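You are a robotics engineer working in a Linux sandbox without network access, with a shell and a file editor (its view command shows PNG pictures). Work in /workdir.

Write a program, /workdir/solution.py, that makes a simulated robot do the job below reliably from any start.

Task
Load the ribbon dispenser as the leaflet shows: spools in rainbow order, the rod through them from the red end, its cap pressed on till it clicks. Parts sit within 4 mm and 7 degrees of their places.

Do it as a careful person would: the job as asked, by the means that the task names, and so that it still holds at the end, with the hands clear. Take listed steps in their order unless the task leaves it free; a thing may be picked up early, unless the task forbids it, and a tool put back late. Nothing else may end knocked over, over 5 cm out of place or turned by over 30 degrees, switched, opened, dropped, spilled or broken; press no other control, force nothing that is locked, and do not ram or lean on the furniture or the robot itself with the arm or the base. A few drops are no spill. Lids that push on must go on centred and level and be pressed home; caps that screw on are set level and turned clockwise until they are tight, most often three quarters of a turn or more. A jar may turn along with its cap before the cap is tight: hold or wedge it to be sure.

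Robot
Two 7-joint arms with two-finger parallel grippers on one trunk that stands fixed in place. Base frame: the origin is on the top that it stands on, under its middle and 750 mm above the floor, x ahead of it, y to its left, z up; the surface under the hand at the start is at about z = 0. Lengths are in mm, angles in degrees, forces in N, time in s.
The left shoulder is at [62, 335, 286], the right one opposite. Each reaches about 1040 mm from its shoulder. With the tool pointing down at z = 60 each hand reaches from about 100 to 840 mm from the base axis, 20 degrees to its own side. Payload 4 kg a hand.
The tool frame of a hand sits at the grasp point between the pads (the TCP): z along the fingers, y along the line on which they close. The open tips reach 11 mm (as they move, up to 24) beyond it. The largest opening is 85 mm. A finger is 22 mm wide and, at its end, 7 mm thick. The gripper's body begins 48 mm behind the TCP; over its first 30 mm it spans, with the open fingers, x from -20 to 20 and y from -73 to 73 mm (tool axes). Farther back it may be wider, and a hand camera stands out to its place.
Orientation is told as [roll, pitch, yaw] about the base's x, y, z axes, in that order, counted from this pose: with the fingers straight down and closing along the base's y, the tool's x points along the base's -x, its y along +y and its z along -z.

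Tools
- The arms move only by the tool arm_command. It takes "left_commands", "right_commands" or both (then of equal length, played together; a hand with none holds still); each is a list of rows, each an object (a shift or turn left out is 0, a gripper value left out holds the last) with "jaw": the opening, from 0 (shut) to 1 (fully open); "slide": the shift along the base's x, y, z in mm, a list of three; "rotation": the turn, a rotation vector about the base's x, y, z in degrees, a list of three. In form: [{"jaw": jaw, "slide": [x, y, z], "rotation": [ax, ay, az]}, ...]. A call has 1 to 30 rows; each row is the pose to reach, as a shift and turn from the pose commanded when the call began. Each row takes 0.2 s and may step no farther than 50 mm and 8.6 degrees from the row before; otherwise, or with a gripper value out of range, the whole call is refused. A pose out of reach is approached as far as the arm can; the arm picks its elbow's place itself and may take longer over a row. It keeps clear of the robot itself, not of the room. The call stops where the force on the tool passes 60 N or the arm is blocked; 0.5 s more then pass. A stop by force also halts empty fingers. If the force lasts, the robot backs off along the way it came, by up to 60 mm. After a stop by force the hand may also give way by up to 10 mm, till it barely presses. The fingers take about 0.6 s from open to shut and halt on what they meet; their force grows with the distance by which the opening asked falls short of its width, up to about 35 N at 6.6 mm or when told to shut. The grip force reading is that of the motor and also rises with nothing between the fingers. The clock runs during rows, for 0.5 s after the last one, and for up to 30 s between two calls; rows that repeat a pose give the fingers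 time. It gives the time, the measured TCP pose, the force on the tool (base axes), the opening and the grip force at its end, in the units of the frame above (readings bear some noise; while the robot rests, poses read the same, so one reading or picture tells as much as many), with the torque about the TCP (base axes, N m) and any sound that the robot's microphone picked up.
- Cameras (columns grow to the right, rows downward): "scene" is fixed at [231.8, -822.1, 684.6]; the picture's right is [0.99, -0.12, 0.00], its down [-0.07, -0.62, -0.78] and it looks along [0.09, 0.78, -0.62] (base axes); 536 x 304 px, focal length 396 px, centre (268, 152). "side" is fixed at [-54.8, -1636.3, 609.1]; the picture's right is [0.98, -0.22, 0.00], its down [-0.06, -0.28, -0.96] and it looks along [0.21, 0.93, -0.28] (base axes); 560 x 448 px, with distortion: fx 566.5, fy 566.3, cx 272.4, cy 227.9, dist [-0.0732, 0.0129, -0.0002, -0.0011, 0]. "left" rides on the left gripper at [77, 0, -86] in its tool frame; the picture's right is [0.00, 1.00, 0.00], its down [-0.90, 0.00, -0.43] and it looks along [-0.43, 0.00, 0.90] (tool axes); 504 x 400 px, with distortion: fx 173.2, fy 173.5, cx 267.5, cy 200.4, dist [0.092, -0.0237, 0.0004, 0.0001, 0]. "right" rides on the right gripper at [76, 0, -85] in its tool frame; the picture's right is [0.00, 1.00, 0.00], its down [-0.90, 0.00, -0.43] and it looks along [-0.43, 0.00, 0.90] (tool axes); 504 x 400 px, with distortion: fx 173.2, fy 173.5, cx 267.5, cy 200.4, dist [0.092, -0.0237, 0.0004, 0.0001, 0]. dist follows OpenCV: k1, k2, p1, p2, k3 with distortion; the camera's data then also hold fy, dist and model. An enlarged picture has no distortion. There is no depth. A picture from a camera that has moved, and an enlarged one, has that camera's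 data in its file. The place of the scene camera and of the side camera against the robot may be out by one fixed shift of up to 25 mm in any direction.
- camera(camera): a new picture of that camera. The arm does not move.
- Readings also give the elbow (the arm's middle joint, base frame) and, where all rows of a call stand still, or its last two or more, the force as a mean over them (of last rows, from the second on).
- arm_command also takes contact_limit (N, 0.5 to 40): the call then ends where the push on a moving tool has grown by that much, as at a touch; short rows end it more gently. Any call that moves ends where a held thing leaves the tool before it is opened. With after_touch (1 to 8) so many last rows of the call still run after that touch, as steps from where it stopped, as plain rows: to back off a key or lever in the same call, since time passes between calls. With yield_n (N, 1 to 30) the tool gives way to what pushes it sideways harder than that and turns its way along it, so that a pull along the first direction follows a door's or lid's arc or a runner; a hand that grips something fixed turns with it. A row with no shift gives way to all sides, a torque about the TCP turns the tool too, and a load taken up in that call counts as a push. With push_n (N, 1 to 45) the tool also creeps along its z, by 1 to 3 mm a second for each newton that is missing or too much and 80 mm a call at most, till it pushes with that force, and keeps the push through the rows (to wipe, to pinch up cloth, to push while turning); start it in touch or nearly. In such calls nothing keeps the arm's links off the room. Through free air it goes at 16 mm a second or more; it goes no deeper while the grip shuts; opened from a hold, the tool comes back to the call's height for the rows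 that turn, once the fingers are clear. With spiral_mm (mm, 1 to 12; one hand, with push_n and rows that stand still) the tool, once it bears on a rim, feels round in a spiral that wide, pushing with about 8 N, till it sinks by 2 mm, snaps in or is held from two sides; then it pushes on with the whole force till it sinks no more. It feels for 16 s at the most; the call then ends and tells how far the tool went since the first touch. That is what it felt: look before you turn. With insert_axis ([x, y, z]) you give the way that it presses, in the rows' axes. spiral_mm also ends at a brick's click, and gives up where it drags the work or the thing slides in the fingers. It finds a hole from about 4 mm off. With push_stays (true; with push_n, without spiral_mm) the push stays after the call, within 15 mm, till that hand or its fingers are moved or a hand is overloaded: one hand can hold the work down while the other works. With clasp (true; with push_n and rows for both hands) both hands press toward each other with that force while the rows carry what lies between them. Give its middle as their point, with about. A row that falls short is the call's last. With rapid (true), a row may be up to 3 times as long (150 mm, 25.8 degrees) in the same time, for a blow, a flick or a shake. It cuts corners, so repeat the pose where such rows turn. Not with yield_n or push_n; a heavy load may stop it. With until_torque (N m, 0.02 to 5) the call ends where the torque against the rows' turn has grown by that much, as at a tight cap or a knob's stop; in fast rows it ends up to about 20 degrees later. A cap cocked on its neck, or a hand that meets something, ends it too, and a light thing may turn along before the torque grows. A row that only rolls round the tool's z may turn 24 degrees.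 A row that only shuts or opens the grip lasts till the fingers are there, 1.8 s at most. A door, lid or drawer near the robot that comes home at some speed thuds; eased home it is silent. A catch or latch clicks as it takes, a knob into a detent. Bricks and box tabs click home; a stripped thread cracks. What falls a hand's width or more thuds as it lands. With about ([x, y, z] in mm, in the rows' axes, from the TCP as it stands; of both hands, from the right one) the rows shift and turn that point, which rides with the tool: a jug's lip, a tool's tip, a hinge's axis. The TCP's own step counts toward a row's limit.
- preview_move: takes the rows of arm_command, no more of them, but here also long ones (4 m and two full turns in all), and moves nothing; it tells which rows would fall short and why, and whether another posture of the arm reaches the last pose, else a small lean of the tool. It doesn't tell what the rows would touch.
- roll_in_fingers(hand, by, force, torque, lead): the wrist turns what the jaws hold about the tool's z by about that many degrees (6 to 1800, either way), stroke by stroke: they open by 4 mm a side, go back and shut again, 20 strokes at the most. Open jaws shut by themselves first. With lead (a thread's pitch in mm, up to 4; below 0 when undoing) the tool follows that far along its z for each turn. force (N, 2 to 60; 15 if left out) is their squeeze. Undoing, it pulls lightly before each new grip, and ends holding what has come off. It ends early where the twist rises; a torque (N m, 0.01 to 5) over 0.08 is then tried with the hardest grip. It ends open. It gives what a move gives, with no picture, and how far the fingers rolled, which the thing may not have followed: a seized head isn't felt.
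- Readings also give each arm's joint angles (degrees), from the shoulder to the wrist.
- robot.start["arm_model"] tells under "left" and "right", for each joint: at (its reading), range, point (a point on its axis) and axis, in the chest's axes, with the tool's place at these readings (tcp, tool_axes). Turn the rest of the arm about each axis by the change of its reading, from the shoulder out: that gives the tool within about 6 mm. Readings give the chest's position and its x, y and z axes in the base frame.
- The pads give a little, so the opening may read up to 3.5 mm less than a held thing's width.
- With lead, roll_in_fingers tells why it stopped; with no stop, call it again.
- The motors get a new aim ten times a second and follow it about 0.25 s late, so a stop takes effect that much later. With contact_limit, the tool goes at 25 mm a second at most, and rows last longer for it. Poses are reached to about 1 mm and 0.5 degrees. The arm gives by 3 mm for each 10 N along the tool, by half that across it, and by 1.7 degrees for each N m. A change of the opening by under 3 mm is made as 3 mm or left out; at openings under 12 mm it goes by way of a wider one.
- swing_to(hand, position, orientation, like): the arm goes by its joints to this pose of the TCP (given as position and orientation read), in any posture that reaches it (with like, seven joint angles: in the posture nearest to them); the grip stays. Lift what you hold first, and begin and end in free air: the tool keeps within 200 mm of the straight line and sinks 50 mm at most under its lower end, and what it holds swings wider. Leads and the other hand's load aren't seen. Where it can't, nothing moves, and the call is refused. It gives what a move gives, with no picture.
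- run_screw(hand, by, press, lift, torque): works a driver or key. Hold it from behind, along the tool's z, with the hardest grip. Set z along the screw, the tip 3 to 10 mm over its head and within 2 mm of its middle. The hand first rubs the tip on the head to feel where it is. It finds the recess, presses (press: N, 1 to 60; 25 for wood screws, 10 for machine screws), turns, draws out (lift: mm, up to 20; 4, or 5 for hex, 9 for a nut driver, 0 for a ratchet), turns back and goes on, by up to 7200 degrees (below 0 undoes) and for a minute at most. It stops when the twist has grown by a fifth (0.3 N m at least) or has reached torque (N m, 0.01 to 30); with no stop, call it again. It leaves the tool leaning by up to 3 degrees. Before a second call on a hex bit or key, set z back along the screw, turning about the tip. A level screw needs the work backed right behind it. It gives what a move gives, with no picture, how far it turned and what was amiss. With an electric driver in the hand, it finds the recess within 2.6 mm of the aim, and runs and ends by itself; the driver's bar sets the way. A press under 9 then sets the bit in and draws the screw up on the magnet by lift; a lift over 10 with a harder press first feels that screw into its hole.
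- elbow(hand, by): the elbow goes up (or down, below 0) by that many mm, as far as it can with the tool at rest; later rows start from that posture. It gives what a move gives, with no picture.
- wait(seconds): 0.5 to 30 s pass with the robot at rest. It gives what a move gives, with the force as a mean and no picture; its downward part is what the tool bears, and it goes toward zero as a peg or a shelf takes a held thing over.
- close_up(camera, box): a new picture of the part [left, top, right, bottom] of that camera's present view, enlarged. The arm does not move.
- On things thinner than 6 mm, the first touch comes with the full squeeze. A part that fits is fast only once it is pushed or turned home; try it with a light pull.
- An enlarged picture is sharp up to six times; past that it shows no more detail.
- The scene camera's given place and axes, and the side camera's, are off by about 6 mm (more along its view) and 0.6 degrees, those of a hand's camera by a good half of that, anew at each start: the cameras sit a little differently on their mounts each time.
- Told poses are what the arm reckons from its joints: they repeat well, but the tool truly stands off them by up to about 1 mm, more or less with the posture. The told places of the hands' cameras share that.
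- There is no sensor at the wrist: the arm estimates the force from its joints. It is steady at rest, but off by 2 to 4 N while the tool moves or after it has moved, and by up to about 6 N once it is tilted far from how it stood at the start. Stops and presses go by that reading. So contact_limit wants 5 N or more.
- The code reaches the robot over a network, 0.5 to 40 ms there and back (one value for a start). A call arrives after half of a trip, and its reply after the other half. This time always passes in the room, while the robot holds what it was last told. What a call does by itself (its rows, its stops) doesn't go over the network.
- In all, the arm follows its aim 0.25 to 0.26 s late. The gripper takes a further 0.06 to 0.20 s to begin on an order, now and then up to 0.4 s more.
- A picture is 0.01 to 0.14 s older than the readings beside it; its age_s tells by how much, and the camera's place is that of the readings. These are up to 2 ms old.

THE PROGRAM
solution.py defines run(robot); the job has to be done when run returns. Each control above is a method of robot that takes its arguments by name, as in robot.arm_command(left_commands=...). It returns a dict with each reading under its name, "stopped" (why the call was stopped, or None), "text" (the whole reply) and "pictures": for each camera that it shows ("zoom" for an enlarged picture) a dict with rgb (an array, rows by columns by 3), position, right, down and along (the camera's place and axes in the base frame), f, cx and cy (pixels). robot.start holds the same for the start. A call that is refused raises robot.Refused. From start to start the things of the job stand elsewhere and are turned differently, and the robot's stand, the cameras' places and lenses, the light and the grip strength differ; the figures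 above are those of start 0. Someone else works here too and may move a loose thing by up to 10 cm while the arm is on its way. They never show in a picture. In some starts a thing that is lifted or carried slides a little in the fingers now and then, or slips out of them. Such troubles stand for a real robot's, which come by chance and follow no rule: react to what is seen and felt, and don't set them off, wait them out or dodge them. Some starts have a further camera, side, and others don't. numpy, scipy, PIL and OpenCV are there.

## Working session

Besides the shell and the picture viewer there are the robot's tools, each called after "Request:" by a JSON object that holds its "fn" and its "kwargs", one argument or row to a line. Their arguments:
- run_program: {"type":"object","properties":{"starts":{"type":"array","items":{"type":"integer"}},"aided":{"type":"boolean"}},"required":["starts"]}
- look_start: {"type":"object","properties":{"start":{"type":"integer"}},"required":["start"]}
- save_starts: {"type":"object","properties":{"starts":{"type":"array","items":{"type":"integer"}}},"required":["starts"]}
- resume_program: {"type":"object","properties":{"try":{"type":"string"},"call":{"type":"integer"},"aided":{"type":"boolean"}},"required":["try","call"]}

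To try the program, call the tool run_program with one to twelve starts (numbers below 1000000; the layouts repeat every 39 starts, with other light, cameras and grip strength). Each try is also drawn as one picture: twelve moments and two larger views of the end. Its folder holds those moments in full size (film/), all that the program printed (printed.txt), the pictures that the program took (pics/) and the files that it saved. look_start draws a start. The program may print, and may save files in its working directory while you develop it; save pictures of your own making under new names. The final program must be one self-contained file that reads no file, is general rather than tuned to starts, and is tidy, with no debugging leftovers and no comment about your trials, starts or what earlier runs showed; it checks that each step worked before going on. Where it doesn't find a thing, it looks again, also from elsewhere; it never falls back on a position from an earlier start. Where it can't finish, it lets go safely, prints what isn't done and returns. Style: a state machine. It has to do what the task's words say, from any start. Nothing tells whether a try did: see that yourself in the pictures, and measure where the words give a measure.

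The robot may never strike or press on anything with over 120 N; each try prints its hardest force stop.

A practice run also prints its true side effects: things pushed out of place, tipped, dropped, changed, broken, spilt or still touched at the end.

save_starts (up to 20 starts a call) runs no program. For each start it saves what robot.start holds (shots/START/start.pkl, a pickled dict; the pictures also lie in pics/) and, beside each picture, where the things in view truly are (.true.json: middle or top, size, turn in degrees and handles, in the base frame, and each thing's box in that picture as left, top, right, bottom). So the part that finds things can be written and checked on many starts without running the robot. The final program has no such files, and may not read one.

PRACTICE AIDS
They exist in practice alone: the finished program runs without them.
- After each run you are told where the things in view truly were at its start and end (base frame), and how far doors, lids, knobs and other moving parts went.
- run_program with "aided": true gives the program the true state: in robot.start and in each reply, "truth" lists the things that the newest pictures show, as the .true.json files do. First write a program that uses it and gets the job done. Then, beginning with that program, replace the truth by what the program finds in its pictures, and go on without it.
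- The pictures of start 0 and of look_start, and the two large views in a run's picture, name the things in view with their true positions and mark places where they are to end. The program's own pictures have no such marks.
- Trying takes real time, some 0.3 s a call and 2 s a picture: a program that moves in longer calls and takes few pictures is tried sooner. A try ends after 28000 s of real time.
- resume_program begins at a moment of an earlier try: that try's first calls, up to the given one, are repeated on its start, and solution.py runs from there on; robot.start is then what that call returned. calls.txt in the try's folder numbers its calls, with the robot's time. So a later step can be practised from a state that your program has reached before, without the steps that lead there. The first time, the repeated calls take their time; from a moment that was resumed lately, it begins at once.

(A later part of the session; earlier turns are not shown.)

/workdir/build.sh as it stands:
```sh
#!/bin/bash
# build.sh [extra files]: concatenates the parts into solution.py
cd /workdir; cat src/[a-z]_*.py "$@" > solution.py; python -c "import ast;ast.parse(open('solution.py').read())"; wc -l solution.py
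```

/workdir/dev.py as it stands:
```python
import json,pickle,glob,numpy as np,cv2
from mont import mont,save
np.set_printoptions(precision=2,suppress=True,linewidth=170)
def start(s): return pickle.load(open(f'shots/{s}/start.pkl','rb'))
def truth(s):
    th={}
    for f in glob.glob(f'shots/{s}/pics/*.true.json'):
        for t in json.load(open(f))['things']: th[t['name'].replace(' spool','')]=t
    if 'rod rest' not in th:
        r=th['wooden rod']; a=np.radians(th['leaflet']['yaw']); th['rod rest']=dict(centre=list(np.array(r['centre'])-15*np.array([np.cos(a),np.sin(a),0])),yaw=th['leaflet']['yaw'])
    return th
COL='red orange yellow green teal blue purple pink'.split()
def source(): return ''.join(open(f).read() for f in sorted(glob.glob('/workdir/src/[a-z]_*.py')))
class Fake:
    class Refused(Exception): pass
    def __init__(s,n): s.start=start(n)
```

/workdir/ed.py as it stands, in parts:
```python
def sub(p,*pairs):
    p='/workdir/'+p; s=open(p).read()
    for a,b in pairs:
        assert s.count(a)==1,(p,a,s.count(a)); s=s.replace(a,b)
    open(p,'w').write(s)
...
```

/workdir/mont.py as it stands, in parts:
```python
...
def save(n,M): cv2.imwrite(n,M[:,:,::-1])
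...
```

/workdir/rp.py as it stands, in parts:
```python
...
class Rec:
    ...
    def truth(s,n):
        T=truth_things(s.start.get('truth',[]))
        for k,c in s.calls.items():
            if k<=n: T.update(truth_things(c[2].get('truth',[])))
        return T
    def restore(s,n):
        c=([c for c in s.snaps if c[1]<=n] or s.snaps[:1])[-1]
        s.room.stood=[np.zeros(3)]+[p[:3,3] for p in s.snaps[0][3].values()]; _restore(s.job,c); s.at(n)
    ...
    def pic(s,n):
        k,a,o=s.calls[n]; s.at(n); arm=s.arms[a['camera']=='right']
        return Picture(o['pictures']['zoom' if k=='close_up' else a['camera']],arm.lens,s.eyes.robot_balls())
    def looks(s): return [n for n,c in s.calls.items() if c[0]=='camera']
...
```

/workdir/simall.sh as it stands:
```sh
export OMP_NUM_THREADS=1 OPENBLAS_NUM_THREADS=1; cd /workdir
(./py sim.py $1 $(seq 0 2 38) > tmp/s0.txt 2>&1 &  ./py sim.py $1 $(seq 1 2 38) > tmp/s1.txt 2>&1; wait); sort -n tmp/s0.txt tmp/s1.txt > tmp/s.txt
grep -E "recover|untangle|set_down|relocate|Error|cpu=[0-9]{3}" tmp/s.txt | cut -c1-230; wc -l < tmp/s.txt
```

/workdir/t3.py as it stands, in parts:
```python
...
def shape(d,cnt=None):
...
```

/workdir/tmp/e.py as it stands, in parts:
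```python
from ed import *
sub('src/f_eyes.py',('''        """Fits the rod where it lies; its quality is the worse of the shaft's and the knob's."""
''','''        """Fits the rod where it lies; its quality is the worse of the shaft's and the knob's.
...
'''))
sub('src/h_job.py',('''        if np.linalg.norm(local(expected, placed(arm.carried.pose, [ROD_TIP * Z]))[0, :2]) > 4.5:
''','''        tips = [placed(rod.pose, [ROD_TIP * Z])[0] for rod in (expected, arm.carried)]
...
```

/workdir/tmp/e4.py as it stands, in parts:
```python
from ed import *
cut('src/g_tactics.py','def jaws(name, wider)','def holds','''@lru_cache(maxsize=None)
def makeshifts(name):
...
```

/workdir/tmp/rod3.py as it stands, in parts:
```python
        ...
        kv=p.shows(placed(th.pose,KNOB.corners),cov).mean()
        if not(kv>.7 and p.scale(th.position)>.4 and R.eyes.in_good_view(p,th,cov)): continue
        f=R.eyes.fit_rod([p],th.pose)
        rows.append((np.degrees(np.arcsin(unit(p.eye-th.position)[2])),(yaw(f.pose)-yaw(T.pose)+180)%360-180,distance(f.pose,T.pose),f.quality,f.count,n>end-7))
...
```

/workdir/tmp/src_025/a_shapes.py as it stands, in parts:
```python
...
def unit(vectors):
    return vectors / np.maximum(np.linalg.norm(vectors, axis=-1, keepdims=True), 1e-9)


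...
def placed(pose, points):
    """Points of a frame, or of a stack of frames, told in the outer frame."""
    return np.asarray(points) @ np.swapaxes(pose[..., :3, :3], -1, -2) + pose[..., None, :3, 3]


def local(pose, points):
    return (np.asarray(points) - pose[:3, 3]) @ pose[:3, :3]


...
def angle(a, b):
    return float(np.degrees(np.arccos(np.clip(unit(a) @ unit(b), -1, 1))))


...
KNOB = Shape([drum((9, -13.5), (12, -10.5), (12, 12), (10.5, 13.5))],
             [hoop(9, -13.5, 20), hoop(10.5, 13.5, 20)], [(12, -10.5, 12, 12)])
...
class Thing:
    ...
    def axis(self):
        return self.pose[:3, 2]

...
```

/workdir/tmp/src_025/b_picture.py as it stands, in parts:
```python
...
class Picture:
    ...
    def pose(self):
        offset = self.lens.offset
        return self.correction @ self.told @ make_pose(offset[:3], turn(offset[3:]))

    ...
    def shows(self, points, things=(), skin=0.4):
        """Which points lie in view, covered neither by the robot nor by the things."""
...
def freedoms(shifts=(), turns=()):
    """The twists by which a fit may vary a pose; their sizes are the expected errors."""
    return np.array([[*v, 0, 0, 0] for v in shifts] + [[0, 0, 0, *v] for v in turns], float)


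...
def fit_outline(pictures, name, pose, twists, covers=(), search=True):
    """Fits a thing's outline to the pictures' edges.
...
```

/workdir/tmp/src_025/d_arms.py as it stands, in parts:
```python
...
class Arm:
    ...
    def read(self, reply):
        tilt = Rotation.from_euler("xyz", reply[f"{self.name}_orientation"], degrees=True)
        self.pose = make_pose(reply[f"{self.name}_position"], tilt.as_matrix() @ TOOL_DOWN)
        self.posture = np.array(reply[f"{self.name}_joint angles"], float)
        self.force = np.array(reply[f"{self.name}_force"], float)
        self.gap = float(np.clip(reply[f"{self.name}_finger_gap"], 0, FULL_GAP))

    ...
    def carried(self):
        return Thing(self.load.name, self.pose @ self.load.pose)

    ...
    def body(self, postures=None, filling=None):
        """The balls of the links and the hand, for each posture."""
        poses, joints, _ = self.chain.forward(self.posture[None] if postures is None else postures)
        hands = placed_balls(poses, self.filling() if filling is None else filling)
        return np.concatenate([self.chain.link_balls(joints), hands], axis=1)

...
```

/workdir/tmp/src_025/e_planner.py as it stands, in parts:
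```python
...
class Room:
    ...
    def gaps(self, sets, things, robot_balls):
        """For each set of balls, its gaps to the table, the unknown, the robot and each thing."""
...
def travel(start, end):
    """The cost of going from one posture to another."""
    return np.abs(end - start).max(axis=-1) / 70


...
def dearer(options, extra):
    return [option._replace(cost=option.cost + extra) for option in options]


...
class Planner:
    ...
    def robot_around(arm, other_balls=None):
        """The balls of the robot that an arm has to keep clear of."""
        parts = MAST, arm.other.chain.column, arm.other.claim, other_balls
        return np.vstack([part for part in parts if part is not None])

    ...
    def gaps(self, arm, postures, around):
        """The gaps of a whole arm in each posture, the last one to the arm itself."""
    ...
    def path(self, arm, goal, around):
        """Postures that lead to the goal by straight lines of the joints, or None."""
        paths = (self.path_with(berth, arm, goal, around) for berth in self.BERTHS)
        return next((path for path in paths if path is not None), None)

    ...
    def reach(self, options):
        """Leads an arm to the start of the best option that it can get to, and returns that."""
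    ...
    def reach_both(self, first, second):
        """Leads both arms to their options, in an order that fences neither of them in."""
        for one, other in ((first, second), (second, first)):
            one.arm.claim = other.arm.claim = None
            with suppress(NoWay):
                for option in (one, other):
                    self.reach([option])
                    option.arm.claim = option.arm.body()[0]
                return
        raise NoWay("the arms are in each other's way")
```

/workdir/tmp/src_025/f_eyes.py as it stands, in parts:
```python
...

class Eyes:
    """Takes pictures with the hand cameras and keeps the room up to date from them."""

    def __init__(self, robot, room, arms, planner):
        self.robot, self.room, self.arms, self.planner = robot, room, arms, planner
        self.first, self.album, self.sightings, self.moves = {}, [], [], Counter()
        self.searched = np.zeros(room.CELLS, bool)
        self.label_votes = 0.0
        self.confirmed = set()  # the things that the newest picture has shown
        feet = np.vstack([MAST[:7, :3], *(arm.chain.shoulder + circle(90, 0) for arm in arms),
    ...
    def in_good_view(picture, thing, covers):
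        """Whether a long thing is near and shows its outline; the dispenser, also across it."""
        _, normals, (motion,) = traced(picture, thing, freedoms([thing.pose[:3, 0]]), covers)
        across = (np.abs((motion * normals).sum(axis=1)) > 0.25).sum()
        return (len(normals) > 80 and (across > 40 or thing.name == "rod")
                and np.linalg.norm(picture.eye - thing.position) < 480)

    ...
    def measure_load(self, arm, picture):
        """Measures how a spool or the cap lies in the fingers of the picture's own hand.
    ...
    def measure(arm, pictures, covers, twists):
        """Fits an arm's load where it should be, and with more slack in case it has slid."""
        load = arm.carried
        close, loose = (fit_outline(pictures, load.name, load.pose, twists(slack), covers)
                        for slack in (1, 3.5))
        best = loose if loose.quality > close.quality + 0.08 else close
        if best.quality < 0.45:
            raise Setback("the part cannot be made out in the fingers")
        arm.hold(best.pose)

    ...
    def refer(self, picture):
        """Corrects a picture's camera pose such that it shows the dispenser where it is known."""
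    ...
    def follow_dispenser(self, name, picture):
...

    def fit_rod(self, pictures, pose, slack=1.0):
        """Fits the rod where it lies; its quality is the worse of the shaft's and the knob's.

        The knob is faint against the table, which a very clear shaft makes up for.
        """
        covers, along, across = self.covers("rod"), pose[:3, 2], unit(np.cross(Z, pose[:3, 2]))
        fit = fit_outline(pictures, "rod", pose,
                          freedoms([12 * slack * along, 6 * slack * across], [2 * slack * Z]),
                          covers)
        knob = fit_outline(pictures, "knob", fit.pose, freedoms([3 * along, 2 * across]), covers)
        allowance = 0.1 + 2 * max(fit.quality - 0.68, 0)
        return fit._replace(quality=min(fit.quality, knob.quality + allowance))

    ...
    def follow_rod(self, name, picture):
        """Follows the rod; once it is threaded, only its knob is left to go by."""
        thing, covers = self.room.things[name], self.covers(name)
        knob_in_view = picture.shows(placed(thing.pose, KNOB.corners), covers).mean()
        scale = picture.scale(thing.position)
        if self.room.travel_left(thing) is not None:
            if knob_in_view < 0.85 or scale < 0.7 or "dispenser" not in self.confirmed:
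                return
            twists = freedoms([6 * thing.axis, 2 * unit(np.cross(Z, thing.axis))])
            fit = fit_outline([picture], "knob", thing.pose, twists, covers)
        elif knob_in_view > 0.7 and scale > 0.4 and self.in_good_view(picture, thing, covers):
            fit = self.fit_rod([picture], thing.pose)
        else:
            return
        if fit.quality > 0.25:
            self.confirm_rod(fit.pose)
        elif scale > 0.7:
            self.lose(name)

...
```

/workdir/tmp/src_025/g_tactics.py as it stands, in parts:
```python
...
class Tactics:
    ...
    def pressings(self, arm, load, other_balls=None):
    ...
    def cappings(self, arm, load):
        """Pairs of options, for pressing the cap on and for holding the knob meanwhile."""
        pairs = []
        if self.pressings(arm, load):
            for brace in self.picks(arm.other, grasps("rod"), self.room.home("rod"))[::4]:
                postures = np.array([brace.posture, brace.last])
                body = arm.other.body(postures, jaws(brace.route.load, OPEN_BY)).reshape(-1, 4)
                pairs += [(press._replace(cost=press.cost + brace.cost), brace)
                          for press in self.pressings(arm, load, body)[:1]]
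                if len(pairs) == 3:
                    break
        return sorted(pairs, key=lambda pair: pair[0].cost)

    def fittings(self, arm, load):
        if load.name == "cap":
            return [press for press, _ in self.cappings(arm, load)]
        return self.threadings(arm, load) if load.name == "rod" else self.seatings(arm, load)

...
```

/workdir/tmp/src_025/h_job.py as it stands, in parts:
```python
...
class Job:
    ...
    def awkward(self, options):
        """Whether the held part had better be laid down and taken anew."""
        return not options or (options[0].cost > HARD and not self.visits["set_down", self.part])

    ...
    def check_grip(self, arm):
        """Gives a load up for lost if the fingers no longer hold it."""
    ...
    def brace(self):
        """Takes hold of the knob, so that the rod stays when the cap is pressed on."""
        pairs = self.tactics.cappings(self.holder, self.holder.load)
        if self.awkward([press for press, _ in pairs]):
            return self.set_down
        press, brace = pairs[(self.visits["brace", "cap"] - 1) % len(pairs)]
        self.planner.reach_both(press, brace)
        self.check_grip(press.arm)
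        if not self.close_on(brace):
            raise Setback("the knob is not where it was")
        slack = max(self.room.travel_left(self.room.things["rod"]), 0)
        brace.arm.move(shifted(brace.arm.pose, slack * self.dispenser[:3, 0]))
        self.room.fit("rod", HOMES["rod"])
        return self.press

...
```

```bash
cd /workdir; cat ed.py | head -20; cat > tmp/e1.py <<'E'
from ed import *
sub('src/f_eyes.py','''class Eyes:
    """Takes pictures''','''def near_or_far(fit_with):
    """Fits a thing where it should be, and with more slack in case it has slid."""
    near, far = fit_with(1), fit_with(3.5)
    return far if far.quality > near.quality + 0.08 else near


class Eyes:
    """Takes pictures''')
sub('src/f_eyes.py','''        """Fits an arm's load where it should be, and with more slack in case it has slid."""
        load = arm.carried
        close, loose = (fit_outline(pictures, load.name, load.pose, twists(slack), covers)
                        for slack in (1, 3.5))
        best = loose if loose.quality > close.quality + 0.08 else close
''','''        """Fits an arm's load to the pictures, and notes how it lies in the fingers."""
        load = arm.carried
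        best = near_or_far(
            lambda slack: fit_outline(pictures, load.name, load.pose, twists(slack), covers))
''')
sub('src/f_eyes.py','''        """Follows the rod; once it is threaded, only its knob is left to go by."""
        thing, covers = self.room.things[name], self.covers(name)
        knob_in_view = picture.shows(placed(thing.pose, KNOB.corners), covers).mean()
        scale = picture.scale(thing.position)
''','''        """Follows the rod, in views from above; once it is threaded, by its knob alone."""
        thing, covers = self.room.things[name], self.covers(name)
        knob_in_view = picture.shows(placed(thing.pose, KNOB.corners), covers).mean()
        scale, steep = picture.scale(thing.position), unit(picture.eye - thing.position)[2] > 0.45
''')
sub('src/f_eyes.py','''        elif knob_in_view > 0.7 and scale > 0.4 and self.in_good_view(picture, thing, covers):
            fit = self.fit_rod([picture], thing.pose)
''','''        elif (steep and knob_in_view > 0.7 and scale > 0.4
              and self.in_good_view(picture, thing, covers)):
            fit = near_or_far(lambda slack: self.fit_rod([picture], thing.pose, slack))
''')
sub('src/f_eyes.py','def fit_rod(self, pictures, pose, slack=1.0):','def fit_rod(self, pictures, pose, slack):')
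E
./py tmp/e1.py; sed -i 's/f=R.eyes.fit_rod(\[p\],th.pose)/f=near_or_far(lambda s:R.eyes.fit_rod([p],th.pose,s))/' tmp/rod3.py; sed -i 's/if not(kv>.7/if not(unit(p.eye-th.position)[2]>.45 and kv>.7/; $d' tmp/rod3.py
export OMP_NUM_THREADS=1 OPENBLAS_NUM_THREADS=1; (./py tmp/rod3.py $(ls runs | grep -E "^02[36]_") > tmp/a.txt 2>&1 & ./py tmp/rod3.py $(ls runs | grep -E "^024_") > tmp/b.txt 2>&1; wait); cat tmp/a.txt tmp/b.txt
```

```text
def sub(p,*pairs):
    p='/workdir/'+p; s=open(p).read()
    for a,b in pairs:
        assert s.count(a)==1,(p,a,s.count(a)); s=s.replace(a,b)
    open(p,'w').write(s)
def cut(p,a,b,new):
    """replaces from the start of a up to (not including) b"""
    p='/workdir/'+p; s=open(p).read(); assert s.count(a)==1,(a,s.count(a)); i=s.index(a); j=s.index(b,i+1) if b else len(s)
    open(p,'w').write(s[:i]+new+s[j:])
def wrap(*items):
    """('e35','text'): breaks that line before the text, aligned with the innermost open bracket"""
    import glob,re
    for key,text in sorted(items,key=lambda i:(i[0][0],-int(i[0][1:]))):
        p=glob.glob(f'/workdir/src/{key[0]}_*.py')[0]; L=open(p).read().split('\n'); i=int(key[1:])-1; l=L[i]
        assert l.count(text)==1,(key,text,l); k=l.index(text); st=[]
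        for j,c in enumerate(l[:k]):
            if c in'([{': st.append(j+1)
            elif c in')]}' and st: st.pop()
        ind=st[-1] if st else len(l)-len(l.lstrip())
        L[i:i+1]=[l[:k].rstrip(),' '*ind+l[k:]]; open(p,'w').write('\n'.join(L))
Traceback (most recent call last):
  File "/workdir/tmp/rod3.py", line 15, in <module>
    f=near_or_far(lambda s:R.eyes.fit_rod([p],th.pose,s))
      ^^^^^^^^^^^
NameError: name 'near_or_far' is not defined
Traceback (most recent call last):
  File "/workdir/tmp/rod3.py", line 15, in <module>
    f=near_or_far(lambda s:R.eyes.fit_rod([p],th.pose,s))
      ^^^^^^^^^^^
NameError: name 'near_or_far' is not definedTraceback (most recent call last):
  File "/workdir/tmp/e1.py", line 2, in <module>
    sub('src/f_eyes.py','''class Eyes:
    ~~~^^^^^^^^^^^^^^^^^^^^^^^^^^^^^^^
        """Takes pictures''','''def near_or_far(fit_with):
        ^^^^^^^^^^^^^^^^^^^^^^^^^^^^^^^^^^^^^^^^^^^^^^^^^^
    ...<5 lines>...
    class Eyes:
    ^^^^^^^^^^^
        """Takes pictures''')
        ^^^^^^^^^^^^^^^^^^^^^
  File "/workdir/ed.py", line 3, in sub
    for a,b in pairs:
        ^^^
ValueError: too many values to unpack (expected 2)
```

```bash
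cd /workdir; cat > tmp/br.py <<'E'
from rp import *
for run in sys.argv[1:]:
    R=Rec(run); n=[c[1] for c in R.snaps if c[7]['state']=='brace'][0]
    R.restore(n); J=R.job; P=J.planner; arm=J.holder
    print(run,n,arm.name,'now',arm.posture,'other',arm.other.pose[:3,3],arm.other.posture)
    pairs=J.tactics.cappings(arm,arm.load)
    for press,brace in pairs:
        print(' press %.1f'%press.cost,press.route.poses[0][:3,3],press.route.poses[0][:3,2],press.posture,'brace',brace.route.poses[0][:3,3],brace.posture)
        print('   end gaps',P.gaps(arm,press.posture[None],P.robot_around(arm))[0])
        for k in range(2):
            t=time.time(); path=P.path(arm,press.posture,P.robot_around(arm)); print('   path',path is not None and len(path),'%.1fs'%(time.time()-t))
    print(' all pressings',[(round(o.cost),o.posture.round().astype(int).tolist()) for o in J.tactics.pressings(arm,arm.load)[:8]])
E
export OMP_NUM_THREADS=1 OPENBLAS_NUM_THREADS=1; ./py tmp/br.py 026_start207 026_start204 026_start210; grep -A8 "STATE brace" runs/026_start204/log.txt runs/026_start210/log.txt | grep -E "STATE|reach|SETB" | cut -c14-140
```

```text
026_start207 216 left now [ 47.7  57.3  -0.6  72.4 121.2 -51.8 -69. ] other [ 454.9 -473.3  330.1] [-19.1  15.2   1.3  84.4  -0.2  80.5   0.2]
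 press 17.7 [ -35.5 -118.9  111.2] [ 0.8  0.1 -0.6] [137.7  58.4  23.6  76.7  21.   81.2  84.9] brace [ 272.7 -230.9  120.8] [  6.9  27.9   0.1 120.8 -15.6  59.3 -16.2]
   end gaps [ 82.1  64.2  20.7  33.   50.   50.   50.   50.   50.   50.   50.   50.   50.   39.1  50.  259.6]
   path False 3.1s
   path False 3.2s
 press 17.9 [ -35.5 -118.9  111.2] [ 0.8  0.1 -0.6] [137.7  58.4  23.6  76.7  21.   81.2  84.9] brace [ 280.1 -211.2  118. ] [ -4.3  38.6 -32.8 111.2   7.2  66.6 -57.4]
   end gaps [ 82.1  64.2  20.7  33.   50.   50.   50.   50.   50.   50.   50.   50.   50.   39.1  50.  259.6]
   path False 3.0s
   path False 3.4s
 press 18.6 [ -35.5 -118.9  111.2] [ 0.8  0.1 -0.6] [137.7  58.4  23.6  76.7  21.   81.2  84.9] brace [ 265.3 -250.6  118. ] [-35.   33.2 -37.7 126.2  -5.3  50.3 -14.5]
   end gaps [ 82.1  64.2  20.7  33.   50.   50.   50.   50.   50.   50.   50.   50.   50.   39.1  50.  259.6]
   path False 3.5s
   path False 3.9s
 all pressings [(15, [138, 58, 24, 77, 21, 81, 85]), (15, [-35, -65, -134, 75, 5, 78, 100]), (15, [148, 64, 45, 77, 4, 78, 99]), (16, [-45, -59, -156, 76, 22, 80, 87]), (17, [-28, -73, -115, 75, -12, 80, 114]), (17, [155, 72, 65, 78, -12, 79, 113]), (16, [138, 58, 24, 77, -159, -81, -95]), (18, [-28, -73, -115, 75, 168, -80, -66])]
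026_start204 240 right now [-27.7  52.3 -26.6  93.7  -7.3  73.5 143. ] other [480.  329.7 330.4] [  1.6  15.    2.4  84.5  -0.6  80.3 -89.5]
 press 11.9 [  45.7 -164.1  109.9] [ 0.8  0.2 -0.5] [139.7  50.1 -26.4 134.8  43.3  71.4  36.7] brace [282.2  64.6 118. ] [ 27.2  34.7   0.  109.4 -29.4  61.4 -59.8]
   end gaps [81.  97.7 44.3 33.  50.  50.  50.  50.  50.  50.  50.  50.  50.  39.1 50.  50.7]
   path False 3.1s
   path False 3.2s
 press 12.4 [  45.7 -164.1  109.9] [ 0.8  0.2 -0.5] [139.7  50.1 -26.4 134.8  43.3  71.4  36.7] brace [266.4  78.5 120.8] [ -4.9  32.2 -38.6 124.  -16.6  37.1 -64.9]
   end gaps [81.  97.7 44.3 33.  50.  50.  50.  50.  50.  50.  50.  50.  50.  39.1 50.  50.7]
   path False 3.2s
   path False 3.4s
 press 12.7 [  45.7 -164.1  109.9] [ 0.8  0.2 -0.5] [139.7  50.1 -26.4 134.8  43.3  71.4  36.7] brace [282.2  64.6 118. ] [  -7.8   49.7  -56.3  108.    11.3   55.  -102.3]
   end gaps [81.  97.7 44.3 33.  50.  50.  50.  50.  50.  50.  50.  50.  50.  39.1 50.  50.7]
   path 4 1.2s
   path 4 1.2s
 all pressings [(9, [140, 50, -26, 135, 43, 71, 37]), (10, [-4, -49, -151, 135, 24, 49, 78]), (9, [159, 46, 0, 136, 35, 59, 54]), (11, [11, -58, -129, 134, 4, 45, 104]), (11, [-43, -50, 155, 136, 47, 70, 38]), (10, [159, 46, 0, 136, -145, -59, -126]), (10, [140, 50, -26, 135, -137, -71, -143]), (11, [-4, -49, -151, 135, -156, -49, -103])]
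026_start210 256 right now [  4.4  41.6  29.8 125.1 157.  -67.3  15.6] other [479.8 330.1 330. ] [ 32.6  17.6  45.4  85.8 -12.6  81.7 103.2]
 press 9.6 [   3.  -210.9  111.2] [ 0.8  0.2 -0.6] [145.6  43.8 -29.7 133.2  34.1  68.2  23.1] brace [259.1  -6.1 120.8] [ 36.6  31.1   0.  113.9 -39.1  50.3 -46.4]
   end gaps [ 82.1 107.4  78.6  33.   50.   50.   50.   50.   50.   50.   50.   50.   50.   39.1  50.   44.1]
   path False 3.9s
   path False 3.7s
 press 10.7 [   3.  -210.9  111.2] [ 0.8  0.2 -0.6] [145.6  43.8 -29.7 133.2  34.1  68.2  23.1] brace [259.1  -6.1 120.8] [ 36.6  31.1   0.  113.9 -39.1  50.3 133.6]
   end gaps [ 82.1 107.4  78.6  33.   50.   50.   50.   50.   50.   50.   50.   50.   50.   39.1  50.   44.1]
   path False 3.7s
   path False 3.7s
 press 10.9 [   3.  -210.9  111.2] [ 0.8  0.2 -0.6] [145.6  43.8 -29.7 133.2  34.1  68.2  23.1] brace [259.1  -6.1 120.8] [ 12.6  36.4 -34.4 112.9 -15.3  41.5 110.4]
   end gaps [ 82.1 107.4  78.6  33.   50.   50.   50.   50.   50.   50.   50.   50.   50.   39.1  50.   44.1]
   path False 3.6s
   path 3 2.7s
 all pressings [(7, [146, 44, -30, 133, 34, 68, 23]), (8, [-37, -43, 152, 135, 37, 67, 24]), (8, [7, -43, -148, 133, 12, 53, 68]), (9, [143, 50, -26, 126, 31, 75, 39]), (8, [22, -52, -124, 133, -5, 53, 93]), (9, [-39, -50, 155, 128, 34, 74, 40]), (9, [163, 46, 0, 127, 20, 66, 58]), (10, [30, -65, -107, 133, 160, -59, -65])]
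t204/log.txt: 435.9 #240 STATE brace cap
t204/log.txt- 441.4 #241   reach left 2.4 [282.1  64.9 117.8] [-5.  -2.3 -8.4] dq 0
t204/log.txt- 441.4 #241 SETBACK the arms are in each other's way
t204/log.txt- 441.4 #241 STATE untangle cap
t204/log.txt- 441.4 #241 STATE recover cap
t204/log.txt: 447.7 #244 STATE brace cap
t204/log.txt- 459.6 #249   reach right 13.0 [  45.5 -163.5  109.6] [ 8.4  2.  -5. ] dq 1
t204/log.txt- 462.5 #250   reach left 2.9 [266.3  79.1 120.9] [-3.3 -3.7 -8.7] dq 1
t204/log.txt- 468.7 #256 STATE press cap
t210/log.txt: 472.8 #256 STATE brace cap
t210/log.txt- 488.7 #257   reach left 2.2 [259.4  -5.9 121.2] [-3.9 -3.1 -8.7] dq 1
t210/log.txt- 488.7 #257 SETBACK the arms are in each other's way
t210/log.txt- 488.7 #257 STATE untangle cap
t210/log.txt- 488.7 #257 STATE recover cap
t210/log.txt: 495.9 #260 STATE brace cap
t210/log.txt- 503.1 #261   reach left 2.9 [258.8  -6.1 120.8] [-3.9 -3.2 -8.7] dq 3
t210/log.txt- 529.3 #270   reach right 10.2 [   2.7 -211.4  111.7] [ 7.7  1.8 -6.1] dq 2
t210/log.txt- 536.0 #276 STATE press cap
```

```bash
cd /workdir; python - <<'E'
import re
s=open('tmp/e1.py').read()
s=s.replace("from ed import *","import ed\ndef sub(p,a,b): ed.sub(p,(a,b))")
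open('tmp/e1.py','w').write(s)
E
./py tmp/e1.py; cat > tmp/br.py <<'E'
from rp import *
for run in sys.argv[1:]:
    R=Rec(run); n=[c[1] for c in R.snaps if c[7]['state']=='brace'][0]
    R.restore(n); J=R.job; P=J.planner; arm=J.holder
    print(run,n,arm.name)
    tried=[]
    for o in J.tactics.pressings(arm,arm.load):
        if any(travel(t.posture,o.posture)<.4 for t in tried) or len(tried)==8: continue
        tried.append(o); r=[]
        for k in range(3):
            P.trodden[arm]=arm.posture[None]; path=P.path(arm,o.posture,P.robot_around(arm)); r.append(path is not None and len(path))
        print('  %.0f'%o.cost,o.posture.round().astype(int).tolist(),r,flush=True)
E
export OMP_NUM_THREADS=1 OPENBLAS_NUM_THREADS=1; (./py tmp/rod3.py $(ls runs | grep -E "^02[346]_") > tmp/a.txt 2>&1 & ./py tmp/br.py 026_start207 026_start204 026_start210 > tmp/b.txt 2>&1; wait); cat tmp/a.txt tmp/b.txt; grep -n -B1 -A6 "^def travel" src/*.py
```

```text
25 30 59 yaw err mean 0.3 max 1.4 pos 2.1 5.0 q min 0.36 med 0.78
30 35 54 yaw err mean 0.2 max 0.9 pos 2.4 4.9 q min 0.49 med 0.73
35 40 6 yaw err mean 0.3 max 0.5 pos 1.4 2.8 q min 0.26 med 0.65
40 50 19 yaw err mean 0.2 max 0.8 pos 1.4 2.7 q min 0.75 med 0.82
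50 90 45 yaw err mean 0.3 max 0.7 pos 1.4 3.1 q min 0.53 med 0.79
026_start207 216 left
  15 [138, 58, 24, 77, 21, 81, 85] [False, False, False]
  15 [-35, -65, -134, 75, 5, 78, 100] [False, False, False]
  17 [155, 72, 65, 78, -12, 79, 113] [False, False, False]
  16 [138, 58, 24, 77, -159, -81, -95] [False, False, False]
  18 [-28, -73, -115, 75, 168, -80, -66] [False, False, False]
  19 [155, 72, 65, 78, 168, -79, -67] [False, False, False]
  16 [-44, -59, -156, 76, -158, -80, -93] [False, False, False]
  19 [-25, -83, -97, 75, -28, 85, 127] [False, False, False]
026_start204 240 right
  9 [140, 50, -26, 135, 43, 71, 37] [False, False, False]
  10 [-4, -49, -151, 135, 24, 49, 78] [3, 3, 4]
  11 [-43, -50, 155, 136, 47, 70, 38] [5, False, 3]
  10 [159, 46, 0, 136, -145, -59, -126] [False, False, False]
  11 [-4, -49, -151, 135, -156, -49, -103] [False, 4, 4]
  11 [-43, -50, 155, 136, -133, -70, -143] [False, False, False]
026_start210 256 right
  7 [146, 44, -30, 133, 34, 68, 23] [False, False, False]
  8 [-37, -43, 152, 135, 37, 67, 24] [False, False, False]
  8 [7, -43, -148, 133, 12, 53, 68] [4, 3, 5]
  9 [163, 46, 0, 127, 20, 66, 58] [False, False, False]
  10 [30, -65, -107, 133, 160, -59, -65] [2, 2, 2]
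  9 [30, -65, -107, 133, -20, 59, 115] [3, 3, 3]
  10 [-155, 51, 55, 135, -7, 53, 91] [False, False, False]
  11 [-146, 65, 73, 136, 159, -58, -66] [4, 5, 4]
src/e_planner.py-131-
src/e_planner.py:132:def travel(start, end):
src/e_planner.py-133-    """The cost of going from one posture to another."""
src/e_planner.py-134-    return np.abs(end - start).max(axis=-1) / 70
src/e_planner.py-135-
src/e_planner.py-136-
src/e_planner.py-137-def best_first(options):
src/e_planner.py-138-    return sorted(options,
```

```bash
cd /workdir; cat > tmp/e2.py <<'E'
from ed import *
sub('src/g_tactics.py',
('''        """Pairs of options, for pressing the cap on and for holding the knob meanwhile."""''',
 '''        """Options for pressing the cap on, paired with one for holding the knob meanwhile."""'''),
('''                pairs += [(press._replace(cost=press.cost + brace.cost), brace)
                          for press in self.pressings(arm, load, body)[:1]]
''','''                presses = dearer(self.pressings(arm, load, body), brace.cost)
                if presses:
                    pairs.append((presses, brace))
'''),
('key=lambda pair: pair[0].cost)','key=lambda pair: pair[0][0].cost)'),
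('return [press for press, _ in self.cappings(arm, load)]','return [presses[0] for presses, _ in self.cappings(arm, load)]'))
sub('src/e_planner.py',
('''        """Leads both arms to their options, in an order that fences neither of them in."""
        for one, other in ((first, second), (second, first)):
            one.arm.claim = other.arm.claim = None
            with suppress(NoWay):
                for option in (one, other):
                    self.reach([option])
                    option.arm.claim = option.arm.body()[0]
''','''        """Leads each arm to one of its options, in an order that fences neither of them in."""
        for order in ((first, second), (second, first)):
            for arm in self.arms:
                arm.claim = None
            with suppress(NoWay):
                for options in order:
                    arm = self.reach(options).arm
                    arm.claim = arm.body()[0]
'''))
sub('src/h_job.py',
('''        if self.awkward([press for press, _ in pairs]):
            return self.set_down
        press, brace = pairs[(self.visits["brace", "cap"] - 1) % len(pairs)]
        self.planner.reach_both(press, brace)
        self.check_grip(press.arm)
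''','''        if self.awkward([presses[0] for presses, _ in pairs]):
            return self.set_down
        presses, brace = pairs[(self.visits["brace", "cap"] - 1) % len(pairs)]
        self.planner.reach_both(presses, [brace])
        self.check_grip(self.holder)
'''))
E
./py tmp/e2.py; sed -n 128,147p src/e_planner.py
cat > tmp/tilt.py <<'E'
from rp import *
rows=[]
for run in sys.argv[1:]:
    R=Rec(run)
    for c in R.snaps:
        if c[7]['state']!='seat': continue
        n=next((k for k in R.looks() if k>c[1]),None); nxt=min([d[1] for d in R.snaps if d[1]>c[1]]+[1e9])
        if n is None or n>nxt: continue
        R.restore(c[1]); p=R.pic(n); arm=R.job.holder
        if not arm or p.lens is not arm.lens: continue
        t=[t for t in R.calls[n][2]['truth'] if t['name']==c[2]+' spool']
        if not t: continue
        t=t[0]; load=arm.load; out=[]
        sight=unit(arm.carried.position-p.eye); face=abs(sight@arm.carried.axis)
        tilt=lambda:90-abs(np.degrees(np.arcsin(arm.carried.axis[2])))
        out+=[face,tilt()]
        try:
            R.eyes.refer(p); R.eyes.measure_load(arm,p)
        except Setback: continue
        rows.append((*out,tilt(),t['tilt'] if t['tilt']<=90 else 180-t['tilt'],angle(load.axis,arm.load.axis),*local(R.room.things['dispenser'].pose,arm.carried.position)-local(R.room.things['dispenser'].pose,np.array(t['centre'],float))))
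np.save('tmp/tilt%d.npy'%len(sys.argv),np.array(rows))
E
export OMP_NUM_THREADS=1 OPENBLAS_NUM_THREADS=1; (./py tmp/tilt.py $(ls runs | grep -E "^02[36]_") > tmp/a.txt 2>&1 & ./py tmp/tilt.py $(ls runs | grep -E "^024_") > tmp/b.txt 2>&1; wait); cat tmp/a.txt tmp/b.txt; python - <<'E'
import numpy as np,glob
np.set_printoptions(precision=1,suppress=True,linewidth=160)
r=np.vstack([np.load(f) for f in glob.glob('/workdir/tmp/tilt1*.npy')])
for a,b in((0,.3),(.3,.6),(.6,.85),(.85,1.01)):
    q=r[(r[:,0]>=a)&(r[:,0]<b)]
    if len(q): print(a,b,len(q),'prior tilt err',np.abs(q[:,1]-q[:,3]).mean().round(1),np.abs(q[:,1]-q[:,3]).max().round(1),'measured',np.abs(q[:,2]-q[:,3]).mean().round(1),np.abs(q[:,2]-q[:,3]).max().round(1),'xyz err',np.abs(q[:,5:]).mean(0),np.abs(q[:,5:]).max(0))
print(r[np.abs(r[:,2]-r[:,3])>4])
E
```

```text
    """The route through a pose shifted in each of these ways, or to the pose alone."""
    return Route([shifted(pose, shift) for shift in shifts or (0,)], cost, load)


def travel(start, end):
    """The cost of going from one posture to another."""
    return np.abs(end - start).max(axis=-1) / 70


def best_first(options):
    return sorted(options,
                  key=lambda option: option.cost + travel(option.arm.posture, option.posture))


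def dearer(options, extra):
    return [option._replace(cost=option.cost + extra) for option in options]


def stops_along(routes, spacing):
    """The same number of poses along each route, about that far apart."""
0 0.3 1 prior tilt err 0.0 0.0 measured 6.8 6.8 xyz err [1.2 0.3 0. ] [1.2 0.3 0. ]
0.3 0.6 1 prior tilt err 0.0 0.0 measured 0.5 0.5 xyz err [0.6 0.6 1.6] [0.6 0.6 1.6]
0.85 1.01 217 prior tilt err 0.4 8.9 measured 0.8 5.0 xyz err [1.2 0.8 0.9] [4.8 4.1 2.6]
[[ 0.2 90.  83.2 90.   6.8  1.2 -0.3  0. ]
 [ 1.  89.8 85.7 90.   4.5 -0.3  1.8 -0.2]
 [ 0.9 90.  85.3 90.   4.7 -0.2  0.1 -2.6]
 [ 0.9 90.  85.  90.   5.   1.1  0.2 -2.3]]
```

```bash
cd /workdir; cat > tmp/tilt.py <<'E'
from rp import *
rows=[]
VAR=[(1,1),(.3,1),(.15,1),(.3,.5),(.3,.25)]
for run in sys.argv[1:]:
    R=Rec(run)
    for c in R.snaps:
        if c[7]['state']!='seat': continue
        n=next((k for k in R.looks() if k>c[1]),None); nxt=min([d[1] for d in R.snaps if d[1]>c[1]]+[1e9])
        if n is None or n>nxt: continue
        R.restore(c[1]); p=R.pic(n); arm=R.job.holder
        if not arm or p.lens is not arm.lens: continue
        t=[t for t in R.calls[n][2]['truth'] if t['name']==c[2]+' spool']
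        if not t: continue
        t=t[0]; load=arm.load; out=[]; TD=R.truth(n)['dispenser'].pose
        tt=t['tilt'] if t['tilt']<=90 else 180-t['tilt']
        try: R.eyes.follow_dispenser('dispenser',p); R.eyes.refer(p)
        except Setback: continue
        D=R.room.things['dispenser'].pose
        err=lambda:[90-abs(np.degrees(np.arcsin(arm.carried.axis[2])))-tt,*(local(D,arm.carried.position)-local(TD,np.array(t['centre'],float)))]
        out.append(err())
        for k,dk in VAR:
            arm.load=load
            jaw, sight = arm.pose[:3, 1], unit(arm.carried.position - p.eye)
            face=(sight @ arm.carried.axis) ** 2; depth = max(face, 0.2) * sight
            try: R.eyes.measure(arm,[p],None,lambda s:freedoms([4*s*np.cross(jaw,sight),1.5*jaw,4*(dk if s==1 else 1)*s*depth],[7*s*(max(1-face,k) if s==1 else 1)*jaw]))
            except Setback: pass
            out.append(err())
        rows.append(out)
np.save('tmp/tilt%d.npy'%len(sys.argv),np.array(rows))
E
rm tmp/tilt*.npy; export OMP_NUM_THREADS=1 OPENBLAS_NUM_THREADS=1; (./py tmp/tilt.py $(ls runs | grep -E "^02[36]_") > tmp/a.txt 2>&1 & ./py tmp/tilt.py $(ls runs | grep -E "^024_") > tmp/b.txt 2>&1; wait); cat tmp/a.txt tmp/b.txt; python - <<'E'
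import numpy as np,glob
np.set_printoptions(precision=2,suppress=True,linewidth=160)
r=np.abs(np.vstack([np.load(f) for f in glob.glob('/workdir/tmp/tilt1*.npy')])); print(r.shape)
for k in range(r.shape[1]): print(k,r[:,k].mean(0),r[:,k].max(0),'tilt>3',(r[:,k,0]>3).sum(),'x>2',(r[:,k,1]>2).sum(),'bad',(r[:,k,1]+.4*r[:,k,0]>2.5).sum())
E
```

```text
(219, 6, 4)
0 [0.41 1.15 0.72 0.83] [8.9  5.42 4.29 4.27] tilt>3 6 x>2 38 bad 28
1 [0.83 0.72 0.42 0.87] [6.84 4.35 3.63 2.24] tilt>3 4 x>2 8 bad 8
2 [0.66 0.7  0.42 0.87] [7.01 4.37 3.51 2.18] tilt>3 5 x>2 8 bad 10
3 [0.58 0.71 0.42 0.82] [6.85 4.37 3.51 2.18] tilt>3 6 x>2 7 bad 14
4 [0.69 0.68 0.42 0.81] [7.24 4.37 3.5  2.32] tilt>3 5 x>2 6 bad 7
5 [0.82 0.83 0.43 0.72] [7.16 4.39 3.56 2.37] tilt>3 4 x>2 9 bad 12
```

```bash
cd /workdir; ./build.sh devtools.py x_log.py; bash simall.sh -s
```

```text
2666 solution.py
3 t=134 cpu=41 relocate:rod [right 90] [left 135] | 
11 t=126 cpu=15 relocate:rod [right 90] [left 120] | 
12 t=124 cpu=27 relocate:rod [right 90] [left 120] | 
15 t=116 cpu=19 relocate:rod [left 90] [right 135] | 
20 t=118 cpu=14 relocate:rod [left 90] [right 120] | 
27 t=120 cpu=11 relocate:rod [left 90] [right 120] | 
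33 t=122 cpu=12 relocate:rod [left 90] [right 120] | 
34 t=127 cpu=24 relocate:rod [left 90] [right 135] | 
38 t=132 cpu=36 relocate:rod [left 90] [left 120] | 
39
```

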